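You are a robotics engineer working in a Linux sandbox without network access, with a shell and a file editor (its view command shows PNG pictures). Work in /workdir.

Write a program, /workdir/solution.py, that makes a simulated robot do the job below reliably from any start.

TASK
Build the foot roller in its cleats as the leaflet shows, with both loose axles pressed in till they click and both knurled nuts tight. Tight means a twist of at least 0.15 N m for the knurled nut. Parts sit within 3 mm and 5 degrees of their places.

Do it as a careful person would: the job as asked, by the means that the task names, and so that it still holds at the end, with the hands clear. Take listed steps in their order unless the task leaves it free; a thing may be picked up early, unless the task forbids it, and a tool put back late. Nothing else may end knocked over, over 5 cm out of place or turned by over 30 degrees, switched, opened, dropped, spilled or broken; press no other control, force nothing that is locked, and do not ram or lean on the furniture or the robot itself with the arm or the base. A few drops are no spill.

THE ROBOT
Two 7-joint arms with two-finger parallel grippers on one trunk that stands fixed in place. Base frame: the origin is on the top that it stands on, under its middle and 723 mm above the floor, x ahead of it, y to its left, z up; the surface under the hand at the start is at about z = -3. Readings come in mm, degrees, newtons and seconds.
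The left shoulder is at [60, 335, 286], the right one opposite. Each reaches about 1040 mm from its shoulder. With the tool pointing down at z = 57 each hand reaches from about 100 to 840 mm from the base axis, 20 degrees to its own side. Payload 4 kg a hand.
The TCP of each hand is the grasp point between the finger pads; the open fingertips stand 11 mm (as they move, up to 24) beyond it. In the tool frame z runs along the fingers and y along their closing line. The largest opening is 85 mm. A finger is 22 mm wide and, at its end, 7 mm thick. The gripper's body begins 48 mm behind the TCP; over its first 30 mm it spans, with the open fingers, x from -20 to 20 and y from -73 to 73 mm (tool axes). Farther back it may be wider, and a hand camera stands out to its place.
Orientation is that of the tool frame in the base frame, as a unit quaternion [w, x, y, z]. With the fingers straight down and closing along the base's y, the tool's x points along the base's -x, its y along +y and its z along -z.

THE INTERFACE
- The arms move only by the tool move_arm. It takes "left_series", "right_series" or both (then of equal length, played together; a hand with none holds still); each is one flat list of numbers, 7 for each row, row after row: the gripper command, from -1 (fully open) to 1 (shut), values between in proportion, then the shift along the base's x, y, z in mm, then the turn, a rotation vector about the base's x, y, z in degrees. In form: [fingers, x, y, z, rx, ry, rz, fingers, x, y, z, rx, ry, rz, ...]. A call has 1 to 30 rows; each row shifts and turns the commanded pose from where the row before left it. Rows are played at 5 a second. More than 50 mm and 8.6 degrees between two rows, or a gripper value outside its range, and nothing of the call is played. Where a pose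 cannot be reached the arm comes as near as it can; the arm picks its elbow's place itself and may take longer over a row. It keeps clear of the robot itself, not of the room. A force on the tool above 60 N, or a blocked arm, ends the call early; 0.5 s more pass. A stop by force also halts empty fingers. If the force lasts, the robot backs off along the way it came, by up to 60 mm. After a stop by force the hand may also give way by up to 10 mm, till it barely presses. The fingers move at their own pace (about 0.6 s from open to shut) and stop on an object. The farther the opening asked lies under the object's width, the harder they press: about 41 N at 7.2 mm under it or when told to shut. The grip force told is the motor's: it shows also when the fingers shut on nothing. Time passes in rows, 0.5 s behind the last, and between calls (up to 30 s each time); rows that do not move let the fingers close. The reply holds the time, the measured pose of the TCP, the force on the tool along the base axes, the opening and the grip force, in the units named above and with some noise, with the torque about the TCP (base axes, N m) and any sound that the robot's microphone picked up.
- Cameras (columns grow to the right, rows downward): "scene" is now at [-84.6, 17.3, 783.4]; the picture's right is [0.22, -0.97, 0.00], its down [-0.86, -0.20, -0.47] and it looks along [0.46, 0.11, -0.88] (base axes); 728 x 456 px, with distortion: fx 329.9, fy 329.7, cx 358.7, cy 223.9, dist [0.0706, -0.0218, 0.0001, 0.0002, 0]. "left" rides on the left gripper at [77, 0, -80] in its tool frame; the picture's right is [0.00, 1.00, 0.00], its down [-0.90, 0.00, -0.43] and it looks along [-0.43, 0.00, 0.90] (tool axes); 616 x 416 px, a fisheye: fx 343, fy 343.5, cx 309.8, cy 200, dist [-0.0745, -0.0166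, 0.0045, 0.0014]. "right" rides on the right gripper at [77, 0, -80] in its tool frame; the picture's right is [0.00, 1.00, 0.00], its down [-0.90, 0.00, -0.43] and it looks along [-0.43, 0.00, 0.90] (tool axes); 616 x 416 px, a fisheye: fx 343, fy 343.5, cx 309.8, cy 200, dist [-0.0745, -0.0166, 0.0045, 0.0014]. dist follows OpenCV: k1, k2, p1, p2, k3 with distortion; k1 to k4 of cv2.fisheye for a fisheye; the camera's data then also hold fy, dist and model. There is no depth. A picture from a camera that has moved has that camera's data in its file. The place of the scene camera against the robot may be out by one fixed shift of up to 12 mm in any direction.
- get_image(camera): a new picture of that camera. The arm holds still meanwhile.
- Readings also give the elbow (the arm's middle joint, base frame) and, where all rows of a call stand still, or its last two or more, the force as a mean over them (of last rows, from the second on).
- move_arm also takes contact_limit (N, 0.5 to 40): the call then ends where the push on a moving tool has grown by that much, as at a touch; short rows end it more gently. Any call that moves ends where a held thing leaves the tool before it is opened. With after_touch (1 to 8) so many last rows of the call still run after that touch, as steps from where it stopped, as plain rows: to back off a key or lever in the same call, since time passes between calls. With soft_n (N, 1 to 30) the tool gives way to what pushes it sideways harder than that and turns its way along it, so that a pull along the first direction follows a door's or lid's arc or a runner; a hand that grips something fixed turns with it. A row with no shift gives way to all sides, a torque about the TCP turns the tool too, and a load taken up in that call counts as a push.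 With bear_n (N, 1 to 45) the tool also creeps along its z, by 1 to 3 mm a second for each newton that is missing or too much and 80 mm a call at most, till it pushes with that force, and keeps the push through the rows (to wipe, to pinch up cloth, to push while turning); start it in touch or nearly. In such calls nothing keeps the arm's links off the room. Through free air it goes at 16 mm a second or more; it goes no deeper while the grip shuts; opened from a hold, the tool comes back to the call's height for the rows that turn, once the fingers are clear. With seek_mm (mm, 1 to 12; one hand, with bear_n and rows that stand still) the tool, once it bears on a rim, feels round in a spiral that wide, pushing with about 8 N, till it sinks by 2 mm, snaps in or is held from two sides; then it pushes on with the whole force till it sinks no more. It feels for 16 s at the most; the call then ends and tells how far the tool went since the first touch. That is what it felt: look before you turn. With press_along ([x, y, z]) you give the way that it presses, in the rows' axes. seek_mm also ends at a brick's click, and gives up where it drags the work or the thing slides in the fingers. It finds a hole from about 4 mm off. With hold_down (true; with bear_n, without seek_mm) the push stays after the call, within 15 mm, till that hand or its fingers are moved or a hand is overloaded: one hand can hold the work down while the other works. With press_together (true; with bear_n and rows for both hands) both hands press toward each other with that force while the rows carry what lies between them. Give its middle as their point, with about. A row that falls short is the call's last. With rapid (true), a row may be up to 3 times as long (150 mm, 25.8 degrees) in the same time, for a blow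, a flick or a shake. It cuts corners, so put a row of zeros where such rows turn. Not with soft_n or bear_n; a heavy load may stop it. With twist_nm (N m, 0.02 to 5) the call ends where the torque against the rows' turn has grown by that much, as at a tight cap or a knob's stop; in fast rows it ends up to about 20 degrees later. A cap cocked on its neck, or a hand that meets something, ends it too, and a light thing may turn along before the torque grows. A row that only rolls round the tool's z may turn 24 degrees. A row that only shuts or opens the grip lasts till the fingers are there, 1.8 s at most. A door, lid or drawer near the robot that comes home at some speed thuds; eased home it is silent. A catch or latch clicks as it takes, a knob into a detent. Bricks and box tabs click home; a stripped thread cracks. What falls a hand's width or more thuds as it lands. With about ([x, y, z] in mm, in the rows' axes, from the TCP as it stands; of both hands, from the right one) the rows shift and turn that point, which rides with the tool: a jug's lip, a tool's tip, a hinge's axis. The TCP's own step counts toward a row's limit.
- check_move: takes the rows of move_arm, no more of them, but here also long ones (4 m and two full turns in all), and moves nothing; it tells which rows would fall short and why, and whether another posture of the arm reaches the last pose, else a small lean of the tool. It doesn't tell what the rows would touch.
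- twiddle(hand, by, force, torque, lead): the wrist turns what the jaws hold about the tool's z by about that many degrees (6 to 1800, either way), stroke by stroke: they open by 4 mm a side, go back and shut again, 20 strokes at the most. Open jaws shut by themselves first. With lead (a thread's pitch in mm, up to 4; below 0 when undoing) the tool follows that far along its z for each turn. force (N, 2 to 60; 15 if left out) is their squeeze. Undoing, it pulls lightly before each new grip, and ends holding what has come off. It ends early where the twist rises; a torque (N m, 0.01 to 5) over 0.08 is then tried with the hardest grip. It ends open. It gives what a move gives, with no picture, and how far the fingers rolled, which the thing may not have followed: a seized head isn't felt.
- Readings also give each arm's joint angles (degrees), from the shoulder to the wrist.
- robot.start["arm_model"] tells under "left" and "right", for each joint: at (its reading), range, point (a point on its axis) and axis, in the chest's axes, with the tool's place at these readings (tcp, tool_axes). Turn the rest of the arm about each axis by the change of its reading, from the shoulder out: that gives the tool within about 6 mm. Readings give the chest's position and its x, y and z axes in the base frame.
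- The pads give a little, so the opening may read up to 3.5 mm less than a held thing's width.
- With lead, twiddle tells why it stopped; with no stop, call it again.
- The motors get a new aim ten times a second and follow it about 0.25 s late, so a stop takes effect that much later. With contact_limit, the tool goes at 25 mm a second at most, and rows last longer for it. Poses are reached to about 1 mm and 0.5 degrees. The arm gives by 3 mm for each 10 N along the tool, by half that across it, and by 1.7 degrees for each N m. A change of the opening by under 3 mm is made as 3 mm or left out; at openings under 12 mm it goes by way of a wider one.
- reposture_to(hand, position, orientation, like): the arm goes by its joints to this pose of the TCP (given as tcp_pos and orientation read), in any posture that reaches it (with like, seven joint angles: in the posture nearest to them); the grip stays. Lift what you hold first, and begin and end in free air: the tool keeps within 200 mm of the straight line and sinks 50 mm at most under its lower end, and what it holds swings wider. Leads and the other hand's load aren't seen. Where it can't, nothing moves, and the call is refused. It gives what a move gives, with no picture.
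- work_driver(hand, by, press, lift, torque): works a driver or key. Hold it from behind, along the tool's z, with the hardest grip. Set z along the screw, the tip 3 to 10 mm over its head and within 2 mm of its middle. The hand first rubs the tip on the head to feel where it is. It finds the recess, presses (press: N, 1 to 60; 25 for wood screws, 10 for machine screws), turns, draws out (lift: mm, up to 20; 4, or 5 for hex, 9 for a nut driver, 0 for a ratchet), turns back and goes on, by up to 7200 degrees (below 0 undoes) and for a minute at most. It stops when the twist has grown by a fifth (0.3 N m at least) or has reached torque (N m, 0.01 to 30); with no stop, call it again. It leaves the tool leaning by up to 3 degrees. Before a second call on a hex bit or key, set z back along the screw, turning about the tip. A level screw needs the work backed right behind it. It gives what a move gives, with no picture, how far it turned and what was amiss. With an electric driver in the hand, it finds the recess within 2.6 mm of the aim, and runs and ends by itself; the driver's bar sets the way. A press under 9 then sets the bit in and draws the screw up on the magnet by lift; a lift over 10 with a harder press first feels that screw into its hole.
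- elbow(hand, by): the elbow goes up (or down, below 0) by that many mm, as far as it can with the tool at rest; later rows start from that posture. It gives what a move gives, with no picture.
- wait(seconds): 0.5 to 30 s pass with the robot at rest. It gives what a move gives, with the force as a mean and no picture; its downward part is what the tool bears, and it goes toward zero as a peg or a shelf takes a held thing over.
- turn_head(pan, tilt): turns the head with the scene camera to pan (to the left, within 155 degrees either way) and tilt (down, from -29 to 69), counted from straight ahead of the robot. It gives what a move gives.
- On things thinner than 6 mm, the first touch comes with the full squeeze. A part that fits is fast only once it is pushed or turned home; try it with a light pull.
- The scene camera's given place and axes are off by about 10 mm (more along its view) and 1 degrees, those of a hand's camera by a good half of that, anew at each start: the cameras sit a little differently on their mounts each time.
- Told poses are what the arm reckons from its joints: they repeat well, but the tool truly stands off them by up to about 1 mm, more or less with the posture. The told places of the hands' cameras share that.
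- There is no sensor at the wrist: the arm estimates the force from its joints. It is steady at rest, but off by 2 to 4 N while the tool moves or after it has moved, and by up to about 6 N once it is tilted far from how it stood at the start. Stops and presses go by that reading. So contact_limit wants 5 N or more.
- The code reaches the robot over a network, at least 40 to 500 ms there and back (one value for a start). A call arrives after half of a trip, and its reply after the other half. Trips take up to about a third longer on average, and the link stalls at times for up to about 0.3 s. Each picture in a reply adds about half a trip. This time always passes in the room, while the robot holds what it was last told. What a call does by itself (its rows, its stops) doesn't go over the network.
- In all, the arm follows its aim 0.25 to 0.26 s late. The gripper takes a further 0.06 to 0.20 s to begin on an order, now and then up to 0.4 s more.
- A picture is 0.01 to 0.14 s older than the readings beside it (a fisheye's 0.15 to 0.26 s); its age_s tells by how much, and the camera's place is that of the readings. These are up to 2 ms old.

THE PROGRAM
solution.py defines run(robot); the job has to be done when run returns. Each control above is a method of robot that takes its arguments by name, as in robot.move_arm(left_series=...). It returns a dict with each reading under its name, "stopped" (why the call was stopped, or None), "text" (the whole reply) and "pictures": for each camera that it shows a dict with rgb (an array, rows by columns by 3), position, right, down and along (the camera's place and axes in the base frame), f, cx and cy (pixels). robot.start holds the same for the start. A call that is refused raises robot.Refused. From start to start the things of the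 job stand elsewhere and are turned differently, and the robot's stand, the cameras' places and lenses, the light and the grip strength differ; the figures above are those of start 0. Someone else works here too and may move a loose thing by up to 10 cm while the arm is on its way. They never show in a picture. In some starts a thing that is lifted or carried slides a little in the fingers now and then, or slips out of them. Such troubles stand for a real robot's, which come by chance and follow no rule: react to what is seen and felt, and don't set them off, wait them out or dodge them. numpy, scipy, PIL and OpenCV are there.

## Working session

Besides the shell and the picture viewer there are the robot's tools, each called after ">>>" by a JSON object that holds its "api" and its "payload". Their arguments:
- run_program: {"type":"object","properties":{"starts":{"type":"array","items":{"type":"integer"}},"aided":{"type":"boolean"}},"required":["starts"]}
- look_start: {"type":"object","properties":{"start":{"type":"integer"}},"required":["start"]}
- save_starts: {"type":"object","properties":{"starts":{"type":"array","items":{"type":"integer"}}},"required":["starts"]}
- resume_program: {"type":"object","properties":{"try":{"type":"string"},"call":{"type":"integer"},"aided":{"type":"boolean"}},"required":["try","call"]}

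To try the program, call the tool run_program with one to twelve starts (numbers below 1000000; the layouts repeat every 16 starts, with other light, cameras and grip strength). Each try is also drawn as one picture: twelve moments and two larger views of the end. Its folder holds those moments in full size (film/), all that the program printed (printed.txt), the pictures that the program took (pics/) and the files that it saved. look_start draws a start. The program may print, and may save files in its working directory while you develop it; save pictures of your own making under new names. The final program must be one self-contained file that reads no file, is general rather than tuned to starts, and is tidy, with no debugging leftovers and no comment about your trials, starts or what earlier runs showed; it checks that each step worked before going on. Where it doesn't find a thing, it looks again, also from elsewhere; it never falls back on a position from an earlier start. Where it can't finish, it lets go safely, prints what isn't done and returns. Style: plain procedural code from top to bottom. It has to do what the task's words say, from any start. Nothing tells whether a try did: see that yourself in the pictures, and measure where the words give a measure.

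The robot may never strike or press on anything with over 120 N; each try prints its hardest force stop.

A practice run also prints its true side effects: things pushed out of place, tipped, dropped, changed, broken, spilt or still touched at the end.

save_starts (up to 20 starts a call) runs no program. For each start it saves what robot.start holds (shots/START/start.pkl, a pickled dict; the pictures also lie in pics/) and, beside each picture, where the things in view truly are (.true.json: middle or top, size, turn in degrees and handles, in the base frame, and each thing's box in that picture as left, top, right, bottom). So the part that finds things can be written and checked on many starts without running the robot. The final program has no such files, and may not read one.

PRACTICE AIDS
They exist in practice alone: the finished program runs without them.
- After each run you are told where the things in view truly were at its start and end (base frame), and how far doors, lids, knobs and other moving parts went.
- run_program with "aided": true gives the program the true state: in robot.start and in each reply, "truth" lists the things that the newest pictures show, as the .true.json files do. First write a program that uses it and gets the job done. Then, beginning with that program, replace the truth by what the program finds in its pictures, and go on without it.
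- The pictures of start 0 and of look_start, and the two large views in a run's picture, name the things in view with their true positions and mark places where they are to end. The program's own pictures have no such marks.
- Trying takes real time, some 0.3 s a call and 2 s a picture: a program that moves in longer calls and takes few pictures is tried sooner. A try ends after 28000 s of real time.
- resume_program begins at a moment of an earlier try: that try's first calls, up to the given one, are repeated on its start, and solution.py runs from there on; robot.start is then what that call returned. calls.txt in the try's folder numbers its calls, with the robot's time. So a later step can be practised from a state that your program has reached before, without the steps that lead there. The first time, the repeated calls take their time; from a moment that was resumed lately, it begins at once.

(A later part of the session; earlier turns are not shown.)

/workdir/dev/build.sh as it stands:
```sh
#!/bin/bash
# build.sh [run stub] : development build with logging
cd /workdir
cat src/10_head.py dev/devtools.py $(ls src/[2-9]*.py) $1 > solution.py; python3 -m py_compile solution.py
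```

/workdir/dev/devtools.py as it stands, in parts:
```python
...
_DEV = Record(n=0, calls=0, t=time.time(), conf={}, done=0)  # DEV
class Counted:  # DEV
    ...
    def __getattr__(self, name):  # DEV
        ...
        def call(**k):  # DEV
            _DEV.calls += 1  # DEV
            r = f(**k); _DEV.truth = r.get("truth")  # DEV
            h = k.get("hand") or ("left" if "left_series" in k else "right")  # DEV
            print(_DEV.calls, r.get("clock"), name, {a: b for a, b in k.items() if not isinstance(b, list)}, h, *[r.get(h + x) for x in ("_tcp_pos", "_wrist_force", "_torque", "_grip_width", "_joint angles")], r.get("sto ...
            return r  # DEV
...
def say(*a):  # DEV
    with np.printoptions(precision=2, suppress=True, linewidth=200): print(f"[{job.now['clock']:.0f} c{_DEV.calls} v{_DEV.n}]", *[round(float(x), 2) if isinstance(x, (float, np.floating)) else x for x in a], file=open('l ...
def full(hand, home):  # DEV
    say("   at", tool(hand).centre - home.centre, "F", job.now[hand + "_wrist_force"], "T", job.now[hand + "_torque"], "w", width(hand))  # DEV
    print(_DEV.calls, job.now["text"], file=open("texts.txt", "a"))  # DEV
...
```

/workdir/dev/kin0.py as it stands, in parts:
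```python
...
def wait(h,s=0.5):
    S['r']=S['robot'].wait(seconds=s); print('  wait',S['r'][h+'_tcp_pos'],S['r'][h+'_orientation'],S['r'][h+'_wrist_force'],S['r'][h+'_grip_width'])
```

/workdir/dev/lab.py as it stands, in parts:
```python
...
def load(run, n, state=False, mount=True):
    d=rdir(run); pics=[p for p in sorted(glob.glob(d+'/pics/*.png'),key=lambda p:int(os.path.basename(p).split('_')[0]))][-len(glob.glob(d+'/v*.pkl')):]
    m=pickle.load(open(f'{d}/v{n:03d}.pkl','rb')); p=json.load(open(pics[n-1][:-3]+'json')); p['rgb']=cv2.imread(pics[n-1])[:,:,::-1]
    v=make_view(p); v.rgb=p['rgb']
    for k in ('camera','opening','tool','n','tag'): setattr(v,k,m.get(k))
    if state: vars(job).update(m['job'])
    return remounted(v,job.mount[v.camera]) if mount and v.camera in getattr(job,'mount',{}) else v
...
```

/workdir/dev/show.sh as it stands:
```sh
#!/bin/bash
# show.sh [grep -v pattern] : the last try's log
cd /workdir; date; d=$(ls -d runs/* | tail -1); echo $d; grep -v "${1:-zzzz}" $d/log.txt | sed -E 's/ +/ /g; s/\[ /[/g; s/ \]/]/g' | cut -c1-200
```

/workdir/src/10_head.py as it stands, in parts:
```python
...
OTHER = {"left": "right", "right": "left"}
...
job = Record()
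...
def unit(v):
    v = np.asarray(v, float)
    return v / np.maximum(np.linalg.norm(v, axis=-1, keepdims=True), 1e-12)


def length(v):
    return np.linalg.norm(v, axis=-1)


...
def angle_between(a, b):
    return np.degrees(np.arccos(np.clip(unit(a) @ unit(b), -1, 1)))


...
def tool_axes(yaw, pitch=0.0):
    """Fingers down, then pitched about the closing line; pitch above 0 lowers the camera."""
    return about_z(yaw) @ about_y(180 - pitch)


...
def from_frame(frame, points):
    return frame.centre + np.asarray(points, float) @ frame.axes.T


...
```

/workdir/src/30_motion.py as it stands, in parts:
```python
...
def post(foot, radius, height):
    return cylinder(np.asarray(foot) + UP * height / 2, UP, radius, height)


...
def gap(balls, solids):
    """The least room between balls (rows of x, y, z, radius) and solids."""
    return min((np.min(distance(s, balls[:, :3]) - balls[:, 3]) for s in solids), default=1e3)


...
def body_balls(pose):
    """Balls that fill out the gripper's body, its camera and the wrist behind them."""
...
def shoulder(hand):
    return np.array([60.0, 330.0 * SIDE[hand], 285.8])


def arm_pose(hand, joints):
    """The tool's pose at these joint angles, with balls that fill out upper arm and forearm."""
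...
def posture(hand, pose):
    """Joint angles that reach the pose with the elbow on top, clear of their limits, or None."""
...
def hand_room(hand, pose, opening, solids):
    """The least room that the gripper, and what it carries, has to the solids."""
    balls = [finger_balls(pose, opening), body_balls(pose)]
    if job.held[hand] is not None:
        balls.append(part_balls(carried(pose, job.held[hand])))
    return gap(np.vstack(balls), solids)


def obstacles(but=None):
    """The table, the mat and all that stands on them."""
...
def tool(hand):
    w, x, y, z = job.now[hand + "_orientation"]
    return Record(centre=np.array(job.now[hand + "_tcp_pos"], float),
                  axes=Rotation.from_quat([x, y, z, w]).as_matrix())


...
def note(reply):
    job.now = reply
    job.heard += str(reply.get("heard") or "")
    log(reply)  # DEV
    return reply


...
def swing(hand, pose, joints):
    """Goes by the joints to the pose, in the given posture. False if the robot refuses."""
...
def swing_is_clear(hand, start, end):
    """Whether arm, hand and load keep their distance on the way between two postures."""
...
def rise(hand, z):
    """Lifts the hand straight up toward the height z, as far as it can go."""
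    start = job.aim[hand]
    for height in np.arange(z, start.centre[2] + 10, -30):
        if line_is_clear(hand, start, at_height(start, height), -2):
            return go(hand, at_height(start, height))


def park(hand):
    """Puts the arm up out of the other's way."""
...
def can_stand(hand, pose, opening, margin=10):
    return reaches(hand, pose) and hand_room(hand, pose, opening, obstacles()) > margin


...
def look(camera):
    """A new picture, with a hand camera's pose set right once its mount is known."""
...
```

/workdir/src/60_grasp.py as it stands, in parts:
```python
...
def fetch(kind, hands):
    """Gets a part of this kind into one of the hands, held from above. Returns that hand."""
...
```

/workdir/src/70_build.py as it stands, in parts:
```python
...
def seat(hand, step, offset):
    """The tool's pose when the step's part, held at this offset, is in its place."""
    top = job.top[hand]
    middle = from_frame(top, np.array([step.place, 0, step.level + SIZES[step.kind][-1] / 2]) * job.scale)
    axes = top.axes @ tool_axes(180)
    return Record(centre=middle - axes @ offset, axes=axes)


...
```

View /workdir/v/a.png

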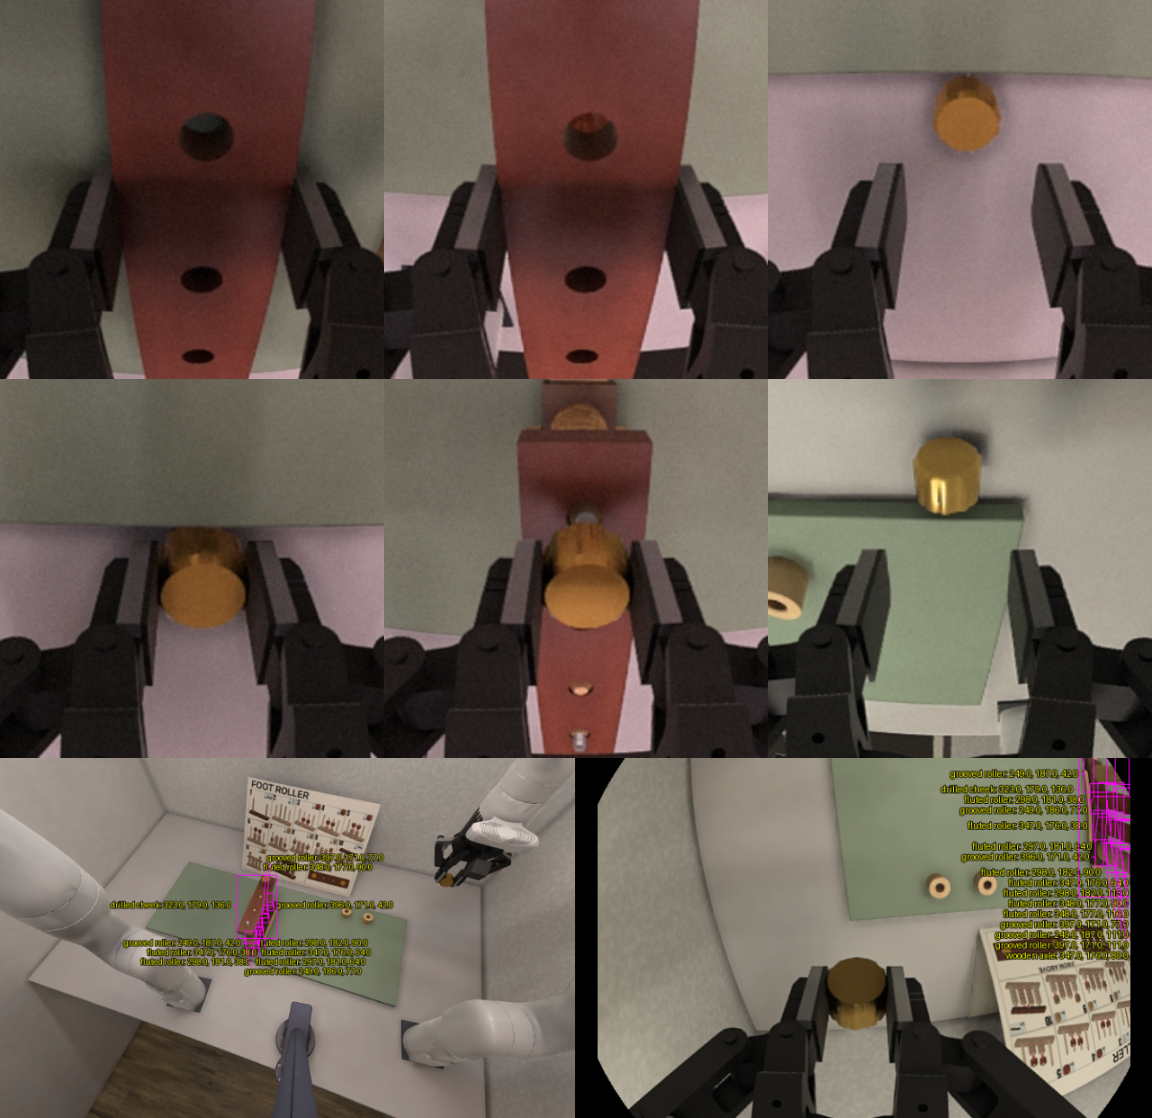

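```bash
cd /workdir && python3 - <<'E'
p='dev/devtools.py'; s=open(p).read()
s=s.replace('print(_DEV.calls, r.get("clock"), name,','print(_DEV.calls, r.get("clock"), "real", round(time.time() - _DEV.t), name,')
open(p,'w').write(s)
E
cat > dev/x1.py <<'E'
hand="left"; step=job.steps[0]; home=seat(hand,step,job.held[hand].centre)
def rows(grip, turn, dz=0, per=24, **o):
    n=int(np.ceil(abs(turn)/per)); g=1-2*grip/85.2
    t=time.time()
    r=note(job.robot.move_arm(left_series=[float(x) for x in [g,0,0,0,0,0,0]+[g,0,0,dz/n,0,0,-turn/n]*n],**o))
    say("roll",turn,"j",r["left_joint angles"][2],r["left_joint angles"][6],"real",round(time.time()-t)); full(hand,home)
    return r["stopped"]
d=(home.centre-tool(hand).centre)*[1,1,0]
note(job.robot.move_arm(left_series=[1.0,*map(float,d),0,0,0])); full(hand,home)
rows(0,150-job.now["left_joint angles"][6],-0.5)
for k in range(8):
    rows(38,-150-job.now["left_joint angles"][6]); look(hand)
    if rows(0,300,-1.04,twist_nm=0.2): break
rows(38,-150-job.now["left_joint angles"][6]); look(hand)
job.steps.clear()
E
echo '{"state":"012_start0/c467.pkl","exec":"x1.py"}' > dev/conf.json; dev/build.sh
```

```text
(no output)
```

>>> {"api": "resume_program", "payload": {"try": "012_start0", "call": 467, "aided": true}}

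```text
start 0: the program ran to its end; ended at 926 s after 20 calls; force stops 0; side effects: none; picture: runs/013_start0/film.png
truly, at the start (base frame, mm): fluted roller middle [307.0, 573.0, 9.0], turned -11.0 degrees; fluted roller middle [299.0, 437.0, 23.0], turned -97.0 degrees; fluted roller middle [362.0, 350.0, 23.0], turned 83.0 degrees; fluted roller middle [244.0, 572.0, 16.0], turned -178.0 degrees; fluted roller middle [386.0, 491.0, 23.0], turned -152.0 degrees; fluted roller middle [509.0, 508.0, 23.0], turned -157.0 degrees; fluted roller middle [562.0, 361.0, 13.0], turned -96.0 degrees; fluted roller middle [472.0, 367.0, 23.0], turned 41.0 degrees; grooved roller middle [183.0, 53.0, 27.0], turned 60.0 degrees; grooved roller middle [280.0, -31.0, 27.0], turned 73.0 degrees; grooved roller middle [198.0, -120.0, 27.0], turned -109.0 degrees; grooved roller middle [256.0, 99.0, 27.0], turned 16.0 degrees; grooved roller middle [182.0, -306.0, 13.0], turned -18.0 degrees; grooved roller middle [353.0, -308.0, 20.0], turned -140.0 degrees; drilled cheek middle [334.0, 279.0, 18.0], turned -7.0 degrees; wooden axle middle [426.0, -94.0, 76.0], turned -97.0 degrees
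truly, at the end (base frame, mm): grooved roller middle [249.0, 188.0, 42.0], turned 64.0 degrees; drilled cheek middle [324.0, 179.0, 136.0], turned -7.0 degrees; wooden axle middle [348.0, 176.0, 80.0], turned -112.0 degrees; wooden axle middle [298.0, 182.0, 80.0], turned -96.0 degrees; knurled nut middle [397.0, 171.0, 154.0], turned -160.0 degrees; knurled nut middle [481.0, -268.0, 10.0], turned 84.0 degrees; foot roller frame middle [323.0, 179.0, 83.0], turned -7.0 degrees; foot roller work board middle [345.0, 128.0, 15.0], turned -97.0 degrees; foot roller leaflet middle [630.0, 95.0, 129.0], turned -97.0 degrees
```

```bash
cd /workdir && dev/show.sh
```

```text
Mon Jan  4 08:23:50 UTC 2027
runs/013_start0
[876 c469 v0] at [-0.28 0.69 3.93] F [-1.0, 1.8, 0.7] T [-0.11, 0.0, 0.02] w 26.4
[877 c470 v0] roll -24.5 j -86.6 153.6 real 14
[877 c470 v0] at [-0.18 0.29 4.03] F [-1.6, 1.8, 0.1] T [-0.12, -0.12, 0.03] w 26.4
[882 c471 v0] roll -303.6 j 99.6 -35.6 real 11
[882 c471 v0] at [-0.28 0.29 2.83] F [-1.6, 0.3, -1.3] T [0.06, -0.29, 0.04] w 37.5
[887 c473 v1] roll 300 j -96.3 142.9 real 88
[887 c473 v1] at [0.82 0.39 2.13] F [-5.0, 1.3, -0.2] T [-0.12, 0.01, 0.01] w 26.4
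[892 c474 v1] roll -292.9 j 94.1 -33.1 real 10
[892 c474 v1] at [0.32 0.19 2.53] F [-1.8, -0.4, -0.8] T [0.05, -0.34, 0.07] w 38.1
[897 c476 v2] roll 300 j -101.7 145.6 real 89
[897 c476 v2] at [0.52 0.59 1.43] F [-5.0, 1.0, -0.1] T [-0.04, -0.1, 0.02] w 26.7
[901 c477 v2] roll -295.6 j 92.7 -29.5 real 13
[901 c477 v2] at [0.72 -0.11 0.53] F [-1.0, -0.6, -0.7] T [0.01, -0.1, 0.22] w 38.1
[906 c479 v3] roll 300 j -101.2 150.3 real 84
[906 c479 v3] at [0.52 0.39 0.53] F [-2.4, 0.6, 3.0] T [-0.17, 0.1, 0.05] w 26.4
[911 c480 v3] roll -300.3 j 95.3 -27.7 real 9
[911 c480 v3] at [-0.08 -1.01 -0.47] F [-1.0, 0.9, -0.1] T [-0.16, -0.03, 0.14] w 38.1
[916 c482 v4] roll 300 j -99.9 150.6 real 83
[916 c482 v4] at [0.42 0.29 -1.57] F [-2.2, -0.2, -1.2] T [0.13, 0.11, -0.06] w 26.4
[920 c483 v4] roll -300.6 j 92.4 -29.9 real 8
[920 c483 v4] at [0.22 0.09 -1.97] F [-0.6, 0.1, -0.8] T [0.07, -0.18, 0.07] w 38.4
[922 c485 v5] ! {'stopped': 'stopped in row 5 (left hand): the torque grew by the amount asked'}
[922 c485 v5] roll 300 j 52.4 -2.8 real 35
[922 c485 v5] at [1.22 0.49 -1.87] F [2.3, 0.0, -0.5] T [-0.17, 0.05, -0.04] w 26.1
[926 c486 v5] roll -147.2 j 105.2 -109.8 real 7
[926 c486 v5] at [1.02 0.19 -1.57] F [0.2, -0.2, -1.3] T [-0.02, -0.09, 0.03] w 38.1
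```

```bash
cd /workdir && python3 - <<'E'
p='dev/devtools.py'; s=open(p).read()
s=s.replace('''            _DEV.calls += 1  # DEV
            r = f(**k); ''','''            r = f(**k); _DEV.calls += 1; ''')
open(p,'w').write(s)
E
cat > /tmp/p.py <<'E'
exec(open('dev/lab.py').read())
import re
def info(h,a,b):
    a=np.array(a);b=np.array(b); P=[arm_pose(h,a+t*(b-a)) for t in np.linspace(0,1,30)]; C=np.array([p.centre for p in P])
    d=unit(C[-1]-C[0]); t=np.clip((C-C[0])@d,0,length(C[-1]-C[0])); dev=length(C-C[0]-t[:,None]*d).max()
    allb=lambda p:np.vstack([p.balls,body_balls(p)])
    return np.round([dev,min(C[0,2],C[-1,2])-C[:,2].min(),min(gap(allb(p),[post([15,0,0],65,850)]) for p in P),min(gap(allb(p),[post(shoulder(OTHER[h])*[1,1,0],52,400)]) for p in P),min(gap(body_balls(p),[post(shoulder(h)*[1,1,0],52,340)]) for p in P)])
print('dev sink column otherbase ownbase')
print(info('left',[64.0, 47.2, -1.9, 103.4, 77.6, -28.2, 137.9],[61.36,40.05,0,117.85,58.47,-27.56,-28]))
print(info('left',[31.5, -0.1, 5.1, 103.1, 0.2, 77.1, 55.2],[61.36,40.05,0,117.85,58.47,-27.56,-28]))
print(info('right',[8.2, 0.2, -5.2, 102.7, 0.2, 77.2, 78.1],[68.63,56.1,0,137.73,81.44,62.38,164.92]))
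R=[]
for r in ('011_start0','012_start0'):
  last={}
  for l in open(f'runs/{r}/trace.txt'):
    if 'get_image' in l: continue
    h=re.search(r'\} (left|right)',l).group(1); q=eval(re.findall(r'\[[^\]]*\]',l)[3])
    if 'reposture' in l and h in last: R.append(info(h,last[h],q))
    if r[2]=='2' and 416<=int(l.split()[0])<=424: print(l.split()[:3],q)
    last[h]=q
R=np.array(R); print('ok',np.sort(R[:,0])[-4:],np.sort(R[:,1])[-3:],np.sort(R[:,2])[:6],np.sort(R[:,3])[:3],np.sort(R[:,4])[:3])
m=pickle.load(open('shots/0/start.pkl','rb'))['arm_model']
for h in m: print(h,[j['range'] for j in m[h]['joints']] if 'joints' in m[h] else m[h].keys())
E
python3 /tmp/p.py
```

```text
dev sink column otherbase ownbase
[  2.   0.  65.  80. 311.]
[196.   0.  77. 125. 224.]
[ 73.   0.  41. 267. 145.]
['417', '712.8', 'reposture_to'] [31.5, -0.1, 5.1, 103.1, 0.2, 77.1, 55.2]
['419', '718.3', 'reposture_to'] [59.3, 27.1, -2.6, 114.0, -86.0, 22.0, 113.6]
['420', '719.9', 'move_arm'] [68.0, 40.1, 9.5, 118.3, -118.5, 32.7, 146.6]
['421', '721.1', 'move_arm'] [69.9, 46.2, 12.1, 118.6, -125.7, 37.8, 153.5]
['422', '722.7', 'move_arm'] [70.4, 48.4, 12.8, 118.5, -127.6, 39.5, 155.2]
['423', '723.8', 'move_arm'] [70.4, 48.4, 12.8, 118.5, -127.7, 39.5, 155.3]
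['424', '725.2', 'move_arm'] [67.9, 40.0, 9.3, 118.3, -118.7, 32.5, 146.8]
ok [115. 149. 201. 252.] [0. 1. 5.] [11. 12. 15. 15. 24. 24.] [80. 81. 82.] [77. 78. 98.]
left dict_keys(['at', 'range', 'point', 'axis', 'slides', 'tcp', 'tool_axes'])
right dict_keys(['at', 'range', 'point', 'axis', 'slides', 'tcp', 'tool_axes'])
```

```bash
cd /workdir && python3 -c "
import pickle; m=pickle.load(open('shots/0/start.pkl','rb'))['arm_model']; print(m['right']['range'])"; cat > dev/x2.py <<'E'
def T(hand,*qs):
    for q in qs:
        q=np.array(q,float); t=time.time(); c=job.now["clock"]
        if swing(hand,arm_pose(hand,q),q): say("ok",q,"diff",(np.array(job.now[hand+"_joint angles"])-q).round(),job.now["clock"]-c,round(time.time()-t))
S=[8,0,0,103,0,77,78]
T("right",S,[68.63,56.1,0,137.73,81.44,62.38,164.9],S,[68.63,56.1,0,137.73,81.44,62.38,140],S,[68.63,56.1,0,128,81.44,62.38,164.9],S,[55,56.1,0,137.7,81.44,62.38,164.9],S,[8,0,0,103,0,77,170],[8,-3,0,55,0,70,0])
S=[31.5,0,0,103,0,77,55]
T("left",S,[61.36,25,0,110,58.47,27.56,-28],[61.36,30,0,110,58.47,-27.56,-28],[61.36,40.05,0,117.85,58.47,-27.56,-28],[64.0,47.2,0,103.4,77.6,-28.2,137.9],[61.36,40.05,0,117.85,58.47,-27.56,-28],[61.36,30,0,110,58.47,-27.56,-28],[61.36,30,0,110,58.47,-27.56,138])
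job.steps.clear()
E
echo '{"state":"007_start0/v028.pkl","call":92,"exec":"x2.py"}' > dev/conf.json; dev/build.sh
```

```text
[[-175.0, 175.0], [-126.0, 126.0], [-175.0, 175.0], [2.0, 145.0], [-175.0, 175.0], [-117.0, 117.0], [-175.0, 175.0]]
```

>>> {"api": "resume_program", "payload": {"try": "007_start0", "call": 92}}

```text
start 0: the program crashed; ended at 192 s after 7 calls; force stops 1, the hardest at 63 N; side effects: none; picture: runs/014_start0/film.png
truly, at the start (base frame, mm): fluted roller middle [307.0, 573.0, 9.0], turned -11.0 degrees; fluted roller middle [299.0, 437.0, 23.0], turned -97.0 degrees; fluted roller middle [362.0, 350.0, 23.0], turned 83.0 degrees; fluted roller middle [244.0, 572.0, 16.0], turned -178.0 degrees; fluted roller middle [386.0, 491.0, 23.0], turned -152.0 degrees; fluted roller middle [509.0, 508.0, 23.0], turned -157.0 degrees; fluted roller middle [562.0, 361.0, 13.0], turned -96.0 degrees; fluted roller middle [472.0, 367.0, 23.0], turned 41.0 degrees; grooved roller middle [183.0, 53.0, 27.0], turned 60.0 degrees; grooved roller middle [280.0, -31.0, 27.0], turned 73.0 degrees; grooved roller middle [198.0, -120.0, 27.0], turned -109.0 degrees; grooved roller middle [256.0, 99.0, 27.0], turned 16.0 degrees; grooved roller middle [182.0, -306.0, 13.0], turned -18.0 degrees; grooved roller middle [353.0, -308.0, 20.0], turned -140.0 degrees; drilled cheek middle [334.0, 279.0, 18.0], turned -7.0 degrees; wooden axle middle [426.0, -94.0, 76.0], turned -97.0 degrees
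truly, at the end (base frame, mm): fluted roller middle [307.0, 573.0, 9.0], turned -11.0 degrees; fluted roller middle [299.0, 437.0, 23.0], turned -97.0 degrees; fluted roller middle [362.0, 350.0, 23.0], turned 83.0 degrees; fluted roller middle [244.0, 572.0, 16.0], turned -178.0 degrees; fluted roller middle [386.0, 491.0, 23.0], turned -152.0 degrees; fluted roller middle [509.0, 508.0, 23.0], turned -157.0 degrees; fluted roller middle [562.0, 361.0, 13.0], turned -96.0 degrees; fluted roller middle [472.0, 367.0, 23.0], turned 41.0 degrees; grooved roller middle [182.0, 53.0, 27.0], turned 60.0 degrees; grooved roller middle [280.0, -31.0, 27.0], turned 73.0 degrees; grooved roller middle [198.0, -120.0, 27.0], turned -109.0 degrees; grooved roller middle [256.0, 99.0, 27.0], turned 16.0 degrees; grooved roller middle [182.0, -306.0, 13.0], turned -18.0 degrees; grooved roller middle [353.0, -308.0, 20.0], turned -140.0 degrees; drilled cheek middle [334.0, 279.0, 18.0], turned -7.0 degrees; wooden axle middle [426.0, -94.0, 76.0], turned -97.0 degrees
Traceback (most recent call last):
  File "solution.py", line 1394, in run
    if not resumed():  # DEV
           ~~~~~~~^^
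  File "solution.py", line 151, in resumed
    if conf.get("exec"): exec(open("/workdir/dev/" + conf["exec"]).read(), globals())  # DEV
                         ~~~~^^^^^^^^^^^^^^^^^^^^^^^^^^^^^^^^^^^^^^^^^^^^^^^^^^^^^^^^
  File "<string>", line 6, in <module>
  File "<string>", line 4, in T
  File "solution.py", line 456, in swing
    raise Trouble(f"the {hand} arm was stopped ({stopped})")
<run_path>.Trouble: the right arm was stopped (stopped (right hand): the force on the tool passed its limit at 63 N (the readings are from after the stop); the commanded pose is now the measured one)
```

```bash
cd /workdir && dev/show.sh
```

```text
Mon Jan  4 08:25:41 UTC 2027
runs/014_start0
[168 c94 v0] ok [8. 0. 0. 103. 0. 77. 78.] diff [8. -0. 8. 0. 0. 0. 0.] 6.2 5
[173 c95 v0] ok [68.63 56.1 0. 137.73 81.44 62.38 164.9] diff [-2. 0. -2. -0. 0. 2. -0.] 5.1 4
[178 c96 v0] ok [8. 0. 0. 103. 0. 77. 78.] diff [5. -0. 5. 0. -0. -0. 0.] 5.1 4
[183 c97 v0] ok [68.63 56.1 0. 137.73 81.44 62.38 140.] diff [-2. 0. -2. -0. 0. 2. -0.] 4.9 4
[187 c98 v0] ok [8. 0. 0. 103. 0. 77. 78.] diff [5. -0. 5. 0. 0. -0. 0.] 4.8 4
[192 c99 v0] ! {'stopped': 'stopped (right hand): the force on the tool passed its limit at 63 N (the readings are from after the stop)', 'stops so far': '1, the hardest at 63 N', 'stopped (right hand
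```

```bash
cd /workdir && tail -1 runs/014_start0/trace.txt | cut -c1-200; cat > /tmp/p.py <<'E'
exec(open('dev/lab.py').read())
import re
vars(job).update(pickle.load(open('runs/011_start0/c406.pkl','rb')))
job.parts=[]
p=arm_pose('right',[68.63,56.1,0,128,81.44,62.38,164.9]); print(p.centre)
def info(h,a,b):
    a=np.array(a);b=np.array(b); P=[arm_pose(h,a+t*(b-a)) for t in np.linspace(0,1,30)]; C=np.array([p.centre for p in P])
    d=unit(C[-1]-C[0]); t=np.clip((C-C[0])@d,0,length(C[-1]-C[0])); dev=length(C-C[0]-t[:,None]*d).max()
    tl=[angle_between(p.axes[2],P[0].axes[2]) for p in P]
    rm=[hand_room(h,p,30,obstacles()) for p in P]
    return np.round([dev,max(tl),tl[-1],rm[0],min(rm),rm[-1],C[0,2],C[-1,2]])
print('dev tiltmax tiltend room0 roommin room1 z0 z1')
print(info('left',[64.0, 47.2, -1.9, 103.4, 77.6, -28.2, 137.9],[61.36,40.05,0,117.85,58.47,-27.56,-28]))
print(info('left',[31.5, -0.1, 5.1, 103.1, 0.2, 77.1, 55.2],[61.36,40.05,0,117.85,58.47,-27.56,-28]))
print(info('right',[8.2, 0.2, -5.2, 102.7, 0.2, 77.2, 78.1],[68.63,56.1,0,137.73,81.44,62.38,164.92]))
for r in ('011_start0','012_start0'):
  last={}
  for l in open(f'runs/{r}/trace.txt'):
    if 'get_image' in l: continue
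    h=re.search(r'\} (left|right)',l).group(1); q=eval(re.findall(r'\[[^\]]*\]',l)[3]); w=float(re.search(r'\] ([\d.]+) \[',l).group(1))
    if 'reposture' in l and h in last and w<36:
        i=info(h,last[h],q)
        if i[1]>5 or i[4]<25: print('ok',l.split()[0],i)
    last[h]=q
E
python3 /tmp/p.py
```

```text
99 192.5 real 37 reposture_to {'hand': 'right'} right [434.9, -210.2, 122.2] [-1.1, -1.6, 0.1] [-0.02, -0.16, 0.01] 85.2 [62.6, 49.0, -0.7, 132.9, 84.7, 66.4, 160.6] stopped (right hand): the force on
[ 413.04 -171.95   66.8 ]
dev tiltmax tiltend room0 roommin room1 z0 z1
[ 2. 88. 88. 48. 42. 56. 79. 91.]
[196.  43.  43. 154.  56.  56. 326.  91.]
[ 73.  66.  65. 192.  52.  52. 327.  86.]
ok 200 [ 81.  55.  55. 473. 149. 149. 735. 295.]
ok 227 [ 36.   1.   0.  63.  20.  32.  97. 200.]
ok 256 [ 75.   0.   0.  51.  22.  31.  83. 199.]
ok 271 [ 47.  45.  45.  30.  23. 155.  79. 326.]
ok 272 [ 12.  48.  48. 155.  11.  11. 326.  89.]
ok 301 [ 5. 29. 29. 51. 46. 55. 81. 91.]
ok 314 [ 52.   0.   0.  63.  20.  32.  97. 200.]
ok 329 [ 28.   1.   0.  18.  18. 155. 103. 326.]
ok 388 [ 8. 26. 26. 52. 42. 55. 85. 91.]
ok 417 [252.  45.  45.  48.  48. 154.  79. 326.]
ok 419 [ 46.  45.  43. 154. 115. 115. 326. 190.]
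ok 464 [ 52.   0.   0.  49.  14.  24.  82. 200.]
ok 481 [ 28.  20.  20.  53.  53. 192.  81. 327.]
```

```bash
cd /workdir && cat > dev/x2.py <<'E'
def T(hand,*qs):
    for q in qs:
        q=np.array(q,float); q0=np.array(job.now[hand+"_joint angles"],float)
        if not swing_is_clear(hand,q0,q): say("unclear",q); continue
        if swing(hand,arm_pose(hand,q),q):
            d=(np.array(job.now[hand+"_joint angles"])-q).round()
            if np.abs(d).max()>12: say("DIFF",q0.round(),q.round(),d)
            else: print(int(np.abs(d).max()),end=" ")
S=[31.5,0,0,103,0,77,55]
park("right")
T("left",S,[61.36,25,0,110,58.47,27.56,-28],[61.36,30,0,110,58.47,-27.56,-28],[61.36,40.05,0,117.85,58.47,-27.56,-28],[64.0,47.2,0,103.4,77.6,-28.2,137.9],[61.36,40.05,0,117.85,58.47,-27.56,-28],S)
rng=np.random.default_rng(1); n=0; say("random")
for k in range(6000):
    g=Record(centre=from_frame(job.mat,[*rng.uniform(-1,1,2)*(job.mat.half+40),rng.uniform(70,110)]),axes=tool_axes(rng.uniform(0,360),rng.choice([-60,-45,45,30])))
    q=posture("left",g)
    if q is not None and can_stand("left",g,85) and swing_is_clear("left",np.array(job.now["left_joint angles"],float),q):
        T("left",q); n+=1
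        if n%3==0: T("left",S)
        if n>=30: break
job.steps.clear()
E
dev/build.sh
```

```text
(no output)
```

>>> {"api": "resume_program", "payload": {"try": "007_start0", "call": 92}}

```text
start 0: the program ran to its end; ended at 409 s after 48 calls; force stops 0; side effects: none; picture: runs/015_start0/film.png
truly, at the start (base frame, mm): fluted roller middle [307.0, 573.0, 9.0], turned -11.0 degrees; fluted roller middle [299.0, 437.0, 23.0], turned -97.0 degrees; fluted roller middle [362.0, 350.0, 23.0], turned 83.0 degrees; fluted roller middle [244.0, 572.0, 16.0], turned -178.0 degrees; fluted roller middle [386.0, 491.0, 23.0], turned -152.0 degrees; fluted roller middle [509.0, 508.0, 23.0], turned -157.0 degrees; fluted roller middle [562.0, 361.0, 13.0], turned -96.0 degrees; fluted roller middle [472.0, 367.0, 23.0], turned 41.0 degrees; grooved roller middle [183.0, 53.0, 27.0], turned 60.0 degrees; grooved roller middle [280.0, -31.0, 27.0], turned 73.0 degrees; grooved roller middle [198.0, -120.0, 27.0], turned -109.0 degrees; grooved roller middle [256.0, 99.0, 27.0], turned 16.0 degrees; grooved roller middle [182.0, -306.0, 13.0], turned -18.0 degrees; grooved roller middle [353.0, -308.0, 20.0], turned -140.0 degrees; drilled cheek middle [334.0, 279.0, 18.0], turned -7.0 degrees; wooden axle middle [426.0, -94.0, 76.0], turned -97.0 degrees
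truly, at the end (base frame, mm): fluted roller middle [307.0, 573.0, 9.0], turned -11.0 degrees; fluted roller middle [299.0, 437.0, 23.0], turned -97.0 degrees; fluted roller middle [362.0, 350.0, 23.0], turned 83.0 degrees; fluted roller middle [244.0, 572.0, 16.0], turned -178.0 degrees; fluted roller middle [386.0, 491.0, 23.0], turned -152.0 degrees; fluted roller middle [509.0, 508.0, 23.0], turned -157.0 degrees; fluted roller middle [562.0, 361.0, 13.0], turned -96.0 degrees; fluted roller middle [472.0, 367.0, 23.0], turned 41.0 degrees; grooved roller middle [183.0, 53.0, 27.0], turned 60.0 degrees; grooved roller middle [280.0, -31.0, 27.0], turned 73.0 degrees; grooved roller middle [201.0, -172.0, 27.0], turned -107.0 degrees; grooved roller middle [256.0, 99.0, 27.0], turned 16.0 degrees; grooved roller middle [182.0, -306.0, 13.0], turned -18.0 degrees; grooved roller middle [353.0, -308.0, 20.0], turned -140.0 degrees; drilled cheek middle [334.0, 279.0, 18.0], turned -7.0 degrees; wooden axle middle [426.0, -94.0, 76.0], turned -97.0 degrees
8 0 4 4 1 4 2 1 4 3 0 1 0 7 1 0 1 4 1 1 3 1 1 0 0 6 1 2 3 8 2 0 0 4 2 3 4 1 3 1 1 1 1 2 1 4
```

```bash
cd /workdir && dev/show.sh
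```

```text
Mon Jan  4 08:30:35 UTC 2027
runs/015_start0
[196 c100 v0] unclear [31.5 0. 0. 103. 0. 77. 55.]
[196 c100 v0] random
```

```bash
cd /workdir && cat > dev/x2.py <<'E'
def info(h,a,b):
    a=np.array(a);b=np.array(b); P=[arm_pose(h,a+t*(b-a)) for t in np.linspace(0,1,30)]; C=np.array([p.centre for p in P])
    d=unit(C[-1]-C[0]); t=np.clip((C-C[0])@d,0,length(C[-1]-C[0])); dev=length(C-C[0]-t[:,None]*d).max()
    tl=[angle_between(p.axes[2],P[0].axes[2]) for p in P]
    return [int(x) for x in [dev,max(tl),tl[-1],C[0,2],C[-1,2],np.abs(b-a).max()]]
def T(hand,*qs):
    for q in qs:
        q=np.array(q,float); q0=np.array(job.now[hand+"_joint angles"],float); c=job.robot.wait(seconds=0.5)["clock"]
        if not swing_is_clear(hand,q0,q): continue
        if swing(hand,arm_pose(hand,q),q):
            d=(np.array(job.now[hand+"_joint angles"])-q).round()
            say("ok",info(hand,q0,q),int(np.abs(d).max()),job.now["clock"]-c)
        else: say("NO",info(hand,q0,q))
S=[31.5,0,0,103,0,77,55]
fetch("fluted",["left"]); rise("left",300)
rng=np.random.default_rng(1); n=0
for k in range(6000):
    g=Record(centre=from_frame(job.mat,[*rng.uniform(-1,1,2)*(job.mat.half+40),rng.uniform(70,110)]),axes=tool_axes(rng.uniform(0,360),rng.choice([-60,-45,45,30,-65,-55])))
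    q=posture("left",g)
    if q is not None and can_stand("left",g,85) and swing_is_clear("left",np.array(job.now["left_joint angles"],float),q):
        T("left",q); n+=1
        if n%3==0: T("left",S)
        if n>=20: break
job.steps.clear()
E
dev/build.sh
```

```text
(no output)
```

>>> {"api": "resume_program", "payload": {"try": "007_start0", "call": 92}}

```text
start 0: the program ran to its end; ended at 295 s after 63 calls; force stops 0; side effects: roller short3 is still touched; picture: runs/016_start0/film.png
truly, at the start (base frame, mm): fluted roller middle [307.0, 573.0, 9.0], turned -11.0 degrees; fluted roller middle [299.0, 437.0, 23.0], turned -97.0 degrees; fluted roller middle [362.0, 350.0, 23.0], turned 83.0 degrees; fluted roller middle [244.0, 572.0, 16.0], turned -178.0 degrees; fluted roller middle [386.0, 491.0, 23.0], turned -152.0 degrees; fluted roller middle [509.0, 508.0, 23.0], turned -157.0 degrees; fluted roller middle [562.0, 361.0, 13.0], turned -96.0 degrees; fluted roller middle [472.0, 367.0, 23.0], turned 41.0 degrees; grooved roller middle [183.0, 53.0, 27.0], turned 60.0 degrees; grooved roller middle [280.0, -31.0, 27.0], turned 73.0 degrees; grooved roller middle [198.0, -120.0, 27.0], turned -109.0 degrees; grooved roller middle [256.0, 99.0, 27.0], turned 16.0 degrees; grooved roller middle [182.0, -306.0, 13.0], turned -18.0 degrees; grooved roller middle [353.0, -308.0, 20.0], turned -140.0 degrees; drilled cheek middle [334.0, 279.0, 18.0], turned -7.0 degrees; wooden axle middle [426.0, -94.0, 76.0], turned -97.0 degrees
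truly, at the end (base frame, mm): fluted roller middle [307.0, 573.0, 9.0], turned -11.0 degrees; fluted roller middle [299.0, 437.0, 23.0], turned -97.0 degrees; fluted roller middle [250.0, -18.0, 99.0], turned -15.0 degrees; fluted roller middle [244.0, 572.0, 16.0], turned -178.0 degrees; fluted roller middle [386.0, 491.0, 23.0], turned -152.0 degrees; fluted roller middle [509.0, 508.0, 23.0], turned -157.0 degrees; fluted roller middle [562.0, 361.0, 13.0], turned -96.0 degrees; fluted roller middle [472.0, 367.0, 23.0], turned 41.0 degrees; grooved roller middle [183.0, 53.0, 27.0], turned 60.0 degrees; grooved roller middle [280.0, -31.0, 27.0], turned 73.0 degrees; grooved roller middle [198.0, -120.0, 27.0], turned -109.0 degrees; grooved roller middle [256.0, 99.0, 27.0], turned 16.0 degrees; grooved roller middle [182.0, -306.0, 13.0], turned -18.0 degrees; grooved roller middle [353.0, -308.0, 20.0], turned -140.0 degrees; drilled cheek middle [334.0, 279.0, 18.0], turned -7.0 degrees; wooden axle middle [426.0, -94.0, 76.0], turned -97.0 degrees
```

```bash
cd /workdir && dev/show.sh | cut -d']' -f2-
```

```text
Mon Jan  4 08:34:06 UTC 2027
runs/016_start0
 hover left fluted [362.1 350.26 22.64] moved [-0.49 -0. -0.04] match 0.7 grow -0.01 grip 173.38 0 [0. 0. 19.21] 8.28
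 held [0.51 0.08 18.86] width 34.5 32.6 [-0.6, -0.1, 1.2] 40.8
 ok [26, 45, 45, 300, 85, 168] 4 9.2
 ok [25, 0, 0, 86, 97, 35] 2 2.4
 ok [18, 90, 90, 97, 98, 148] 1 9.8
 ok [22, 44, 44, 97, 326, 68] 5 4.8
 ok [42, 45, 45, 326, 110, 201] 3 10.9
 refused left [0.9, 40.3, 2.7, 111.6, 53.9, 55.8, -145.8] [-18.67 24.8 0. 140.37 68.03 32.59 28.34]
 NO [19, 75, 75, 111, 95, 174]
 ok [4, 14, 14, 111, 90, 18] 3 1.6
 refused left [-2.9, 51.7, 3.2, 111.7, 51.5, 67.5, -163.3] [31.5 0. 0. 103. 0. 77. 55.]
 NO [60, 74, 60, 91, 326, 218]
 refused left [-2.9, 51.7, 3.2, 111.7, 51.5, 67.5, -163.3] [-15.33 30.86 0. 123.33 51.48 39.67 42.96]
 NO [7, 91, 90, 91, 96, 206]
 refused left [-2.9, 51.7, 3.2, 111.7, 51.5, 67.5, -163.3] [-4.99 22.29 0. 136.52 68.6 31.17 42.3]
 NO [14, 91, 90, 91, 114, 205]
 refused left [-2.9, 51.7, 3.2, 111.7, 51.5, 67.5, -163.3] [28.57 44.36 0. 100.1 37.23 70.58 29.82]
 NO [27, 105, 105, 91, 112, 193]
 refused left [-2.9, 51.7, 3.2, 111.7, 51.5, 67.5, -163.3] [31.5 0. 0. 103. 0. 77. 55.]
 NO [60, 74, 60, 91, 326, 218]
 refused left [-2.9, 51.7, 3.2, 111.7, 51.5, 67.5, -163.3] [-33.06 36.31 0. 103.6 -7.63 69.48 -9.85]
 NO [60, 90, 90, 91, 116, 153]
 ok [16, 5, 5, 91, 97, 20] 0 1.8
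 refused left [10.5, 48.4, 0.2, 108.9, 72.0, 59.2, -153.2] [17.51 34.66 0. 107.89 11.73 66.09 14.32]
 NO [25, 85, 85, 97, 114, 167]
 refused left [10.5, 48.4, 0.2, 108.9, 72.0, 59.2, -153.2] [31.5 0. 0. 103. 0. 77. 55.]
 NO [26, 67, 55, 97, 326, 208]
 ok [69, 85, 85, 97, 118, 138] 0 9.4
 refused left [-53.7, 32.8, -0.2, 110.8, -12.3, 64.9, -14.5] [-32.68 57.28 0. 81.78 -47.65 79.34 143.75]
 NO [20, 84, 84, 118, 98, 158]
 ok [27, 0, 0, 118, 94, 30] 0 2.2
 ok [58, 30, 30, 94, 326, 92] 8 5.6
 ok [32, 60, 60, 325, 93, 104] 0 6.0
 ok [7, 14, 14, 93, 112, 24] 3 2.1
 ok [0, 0, 0, 111, 115, 9] 3 1.2
 ok [25, 44, 44, 114, 326, 86] 1 5.2
 ok [8, 55, 55, 326, 112, 128] 1 7.5
 ok [40, 10, 10, 112, 106, 87] 4 5.2
```

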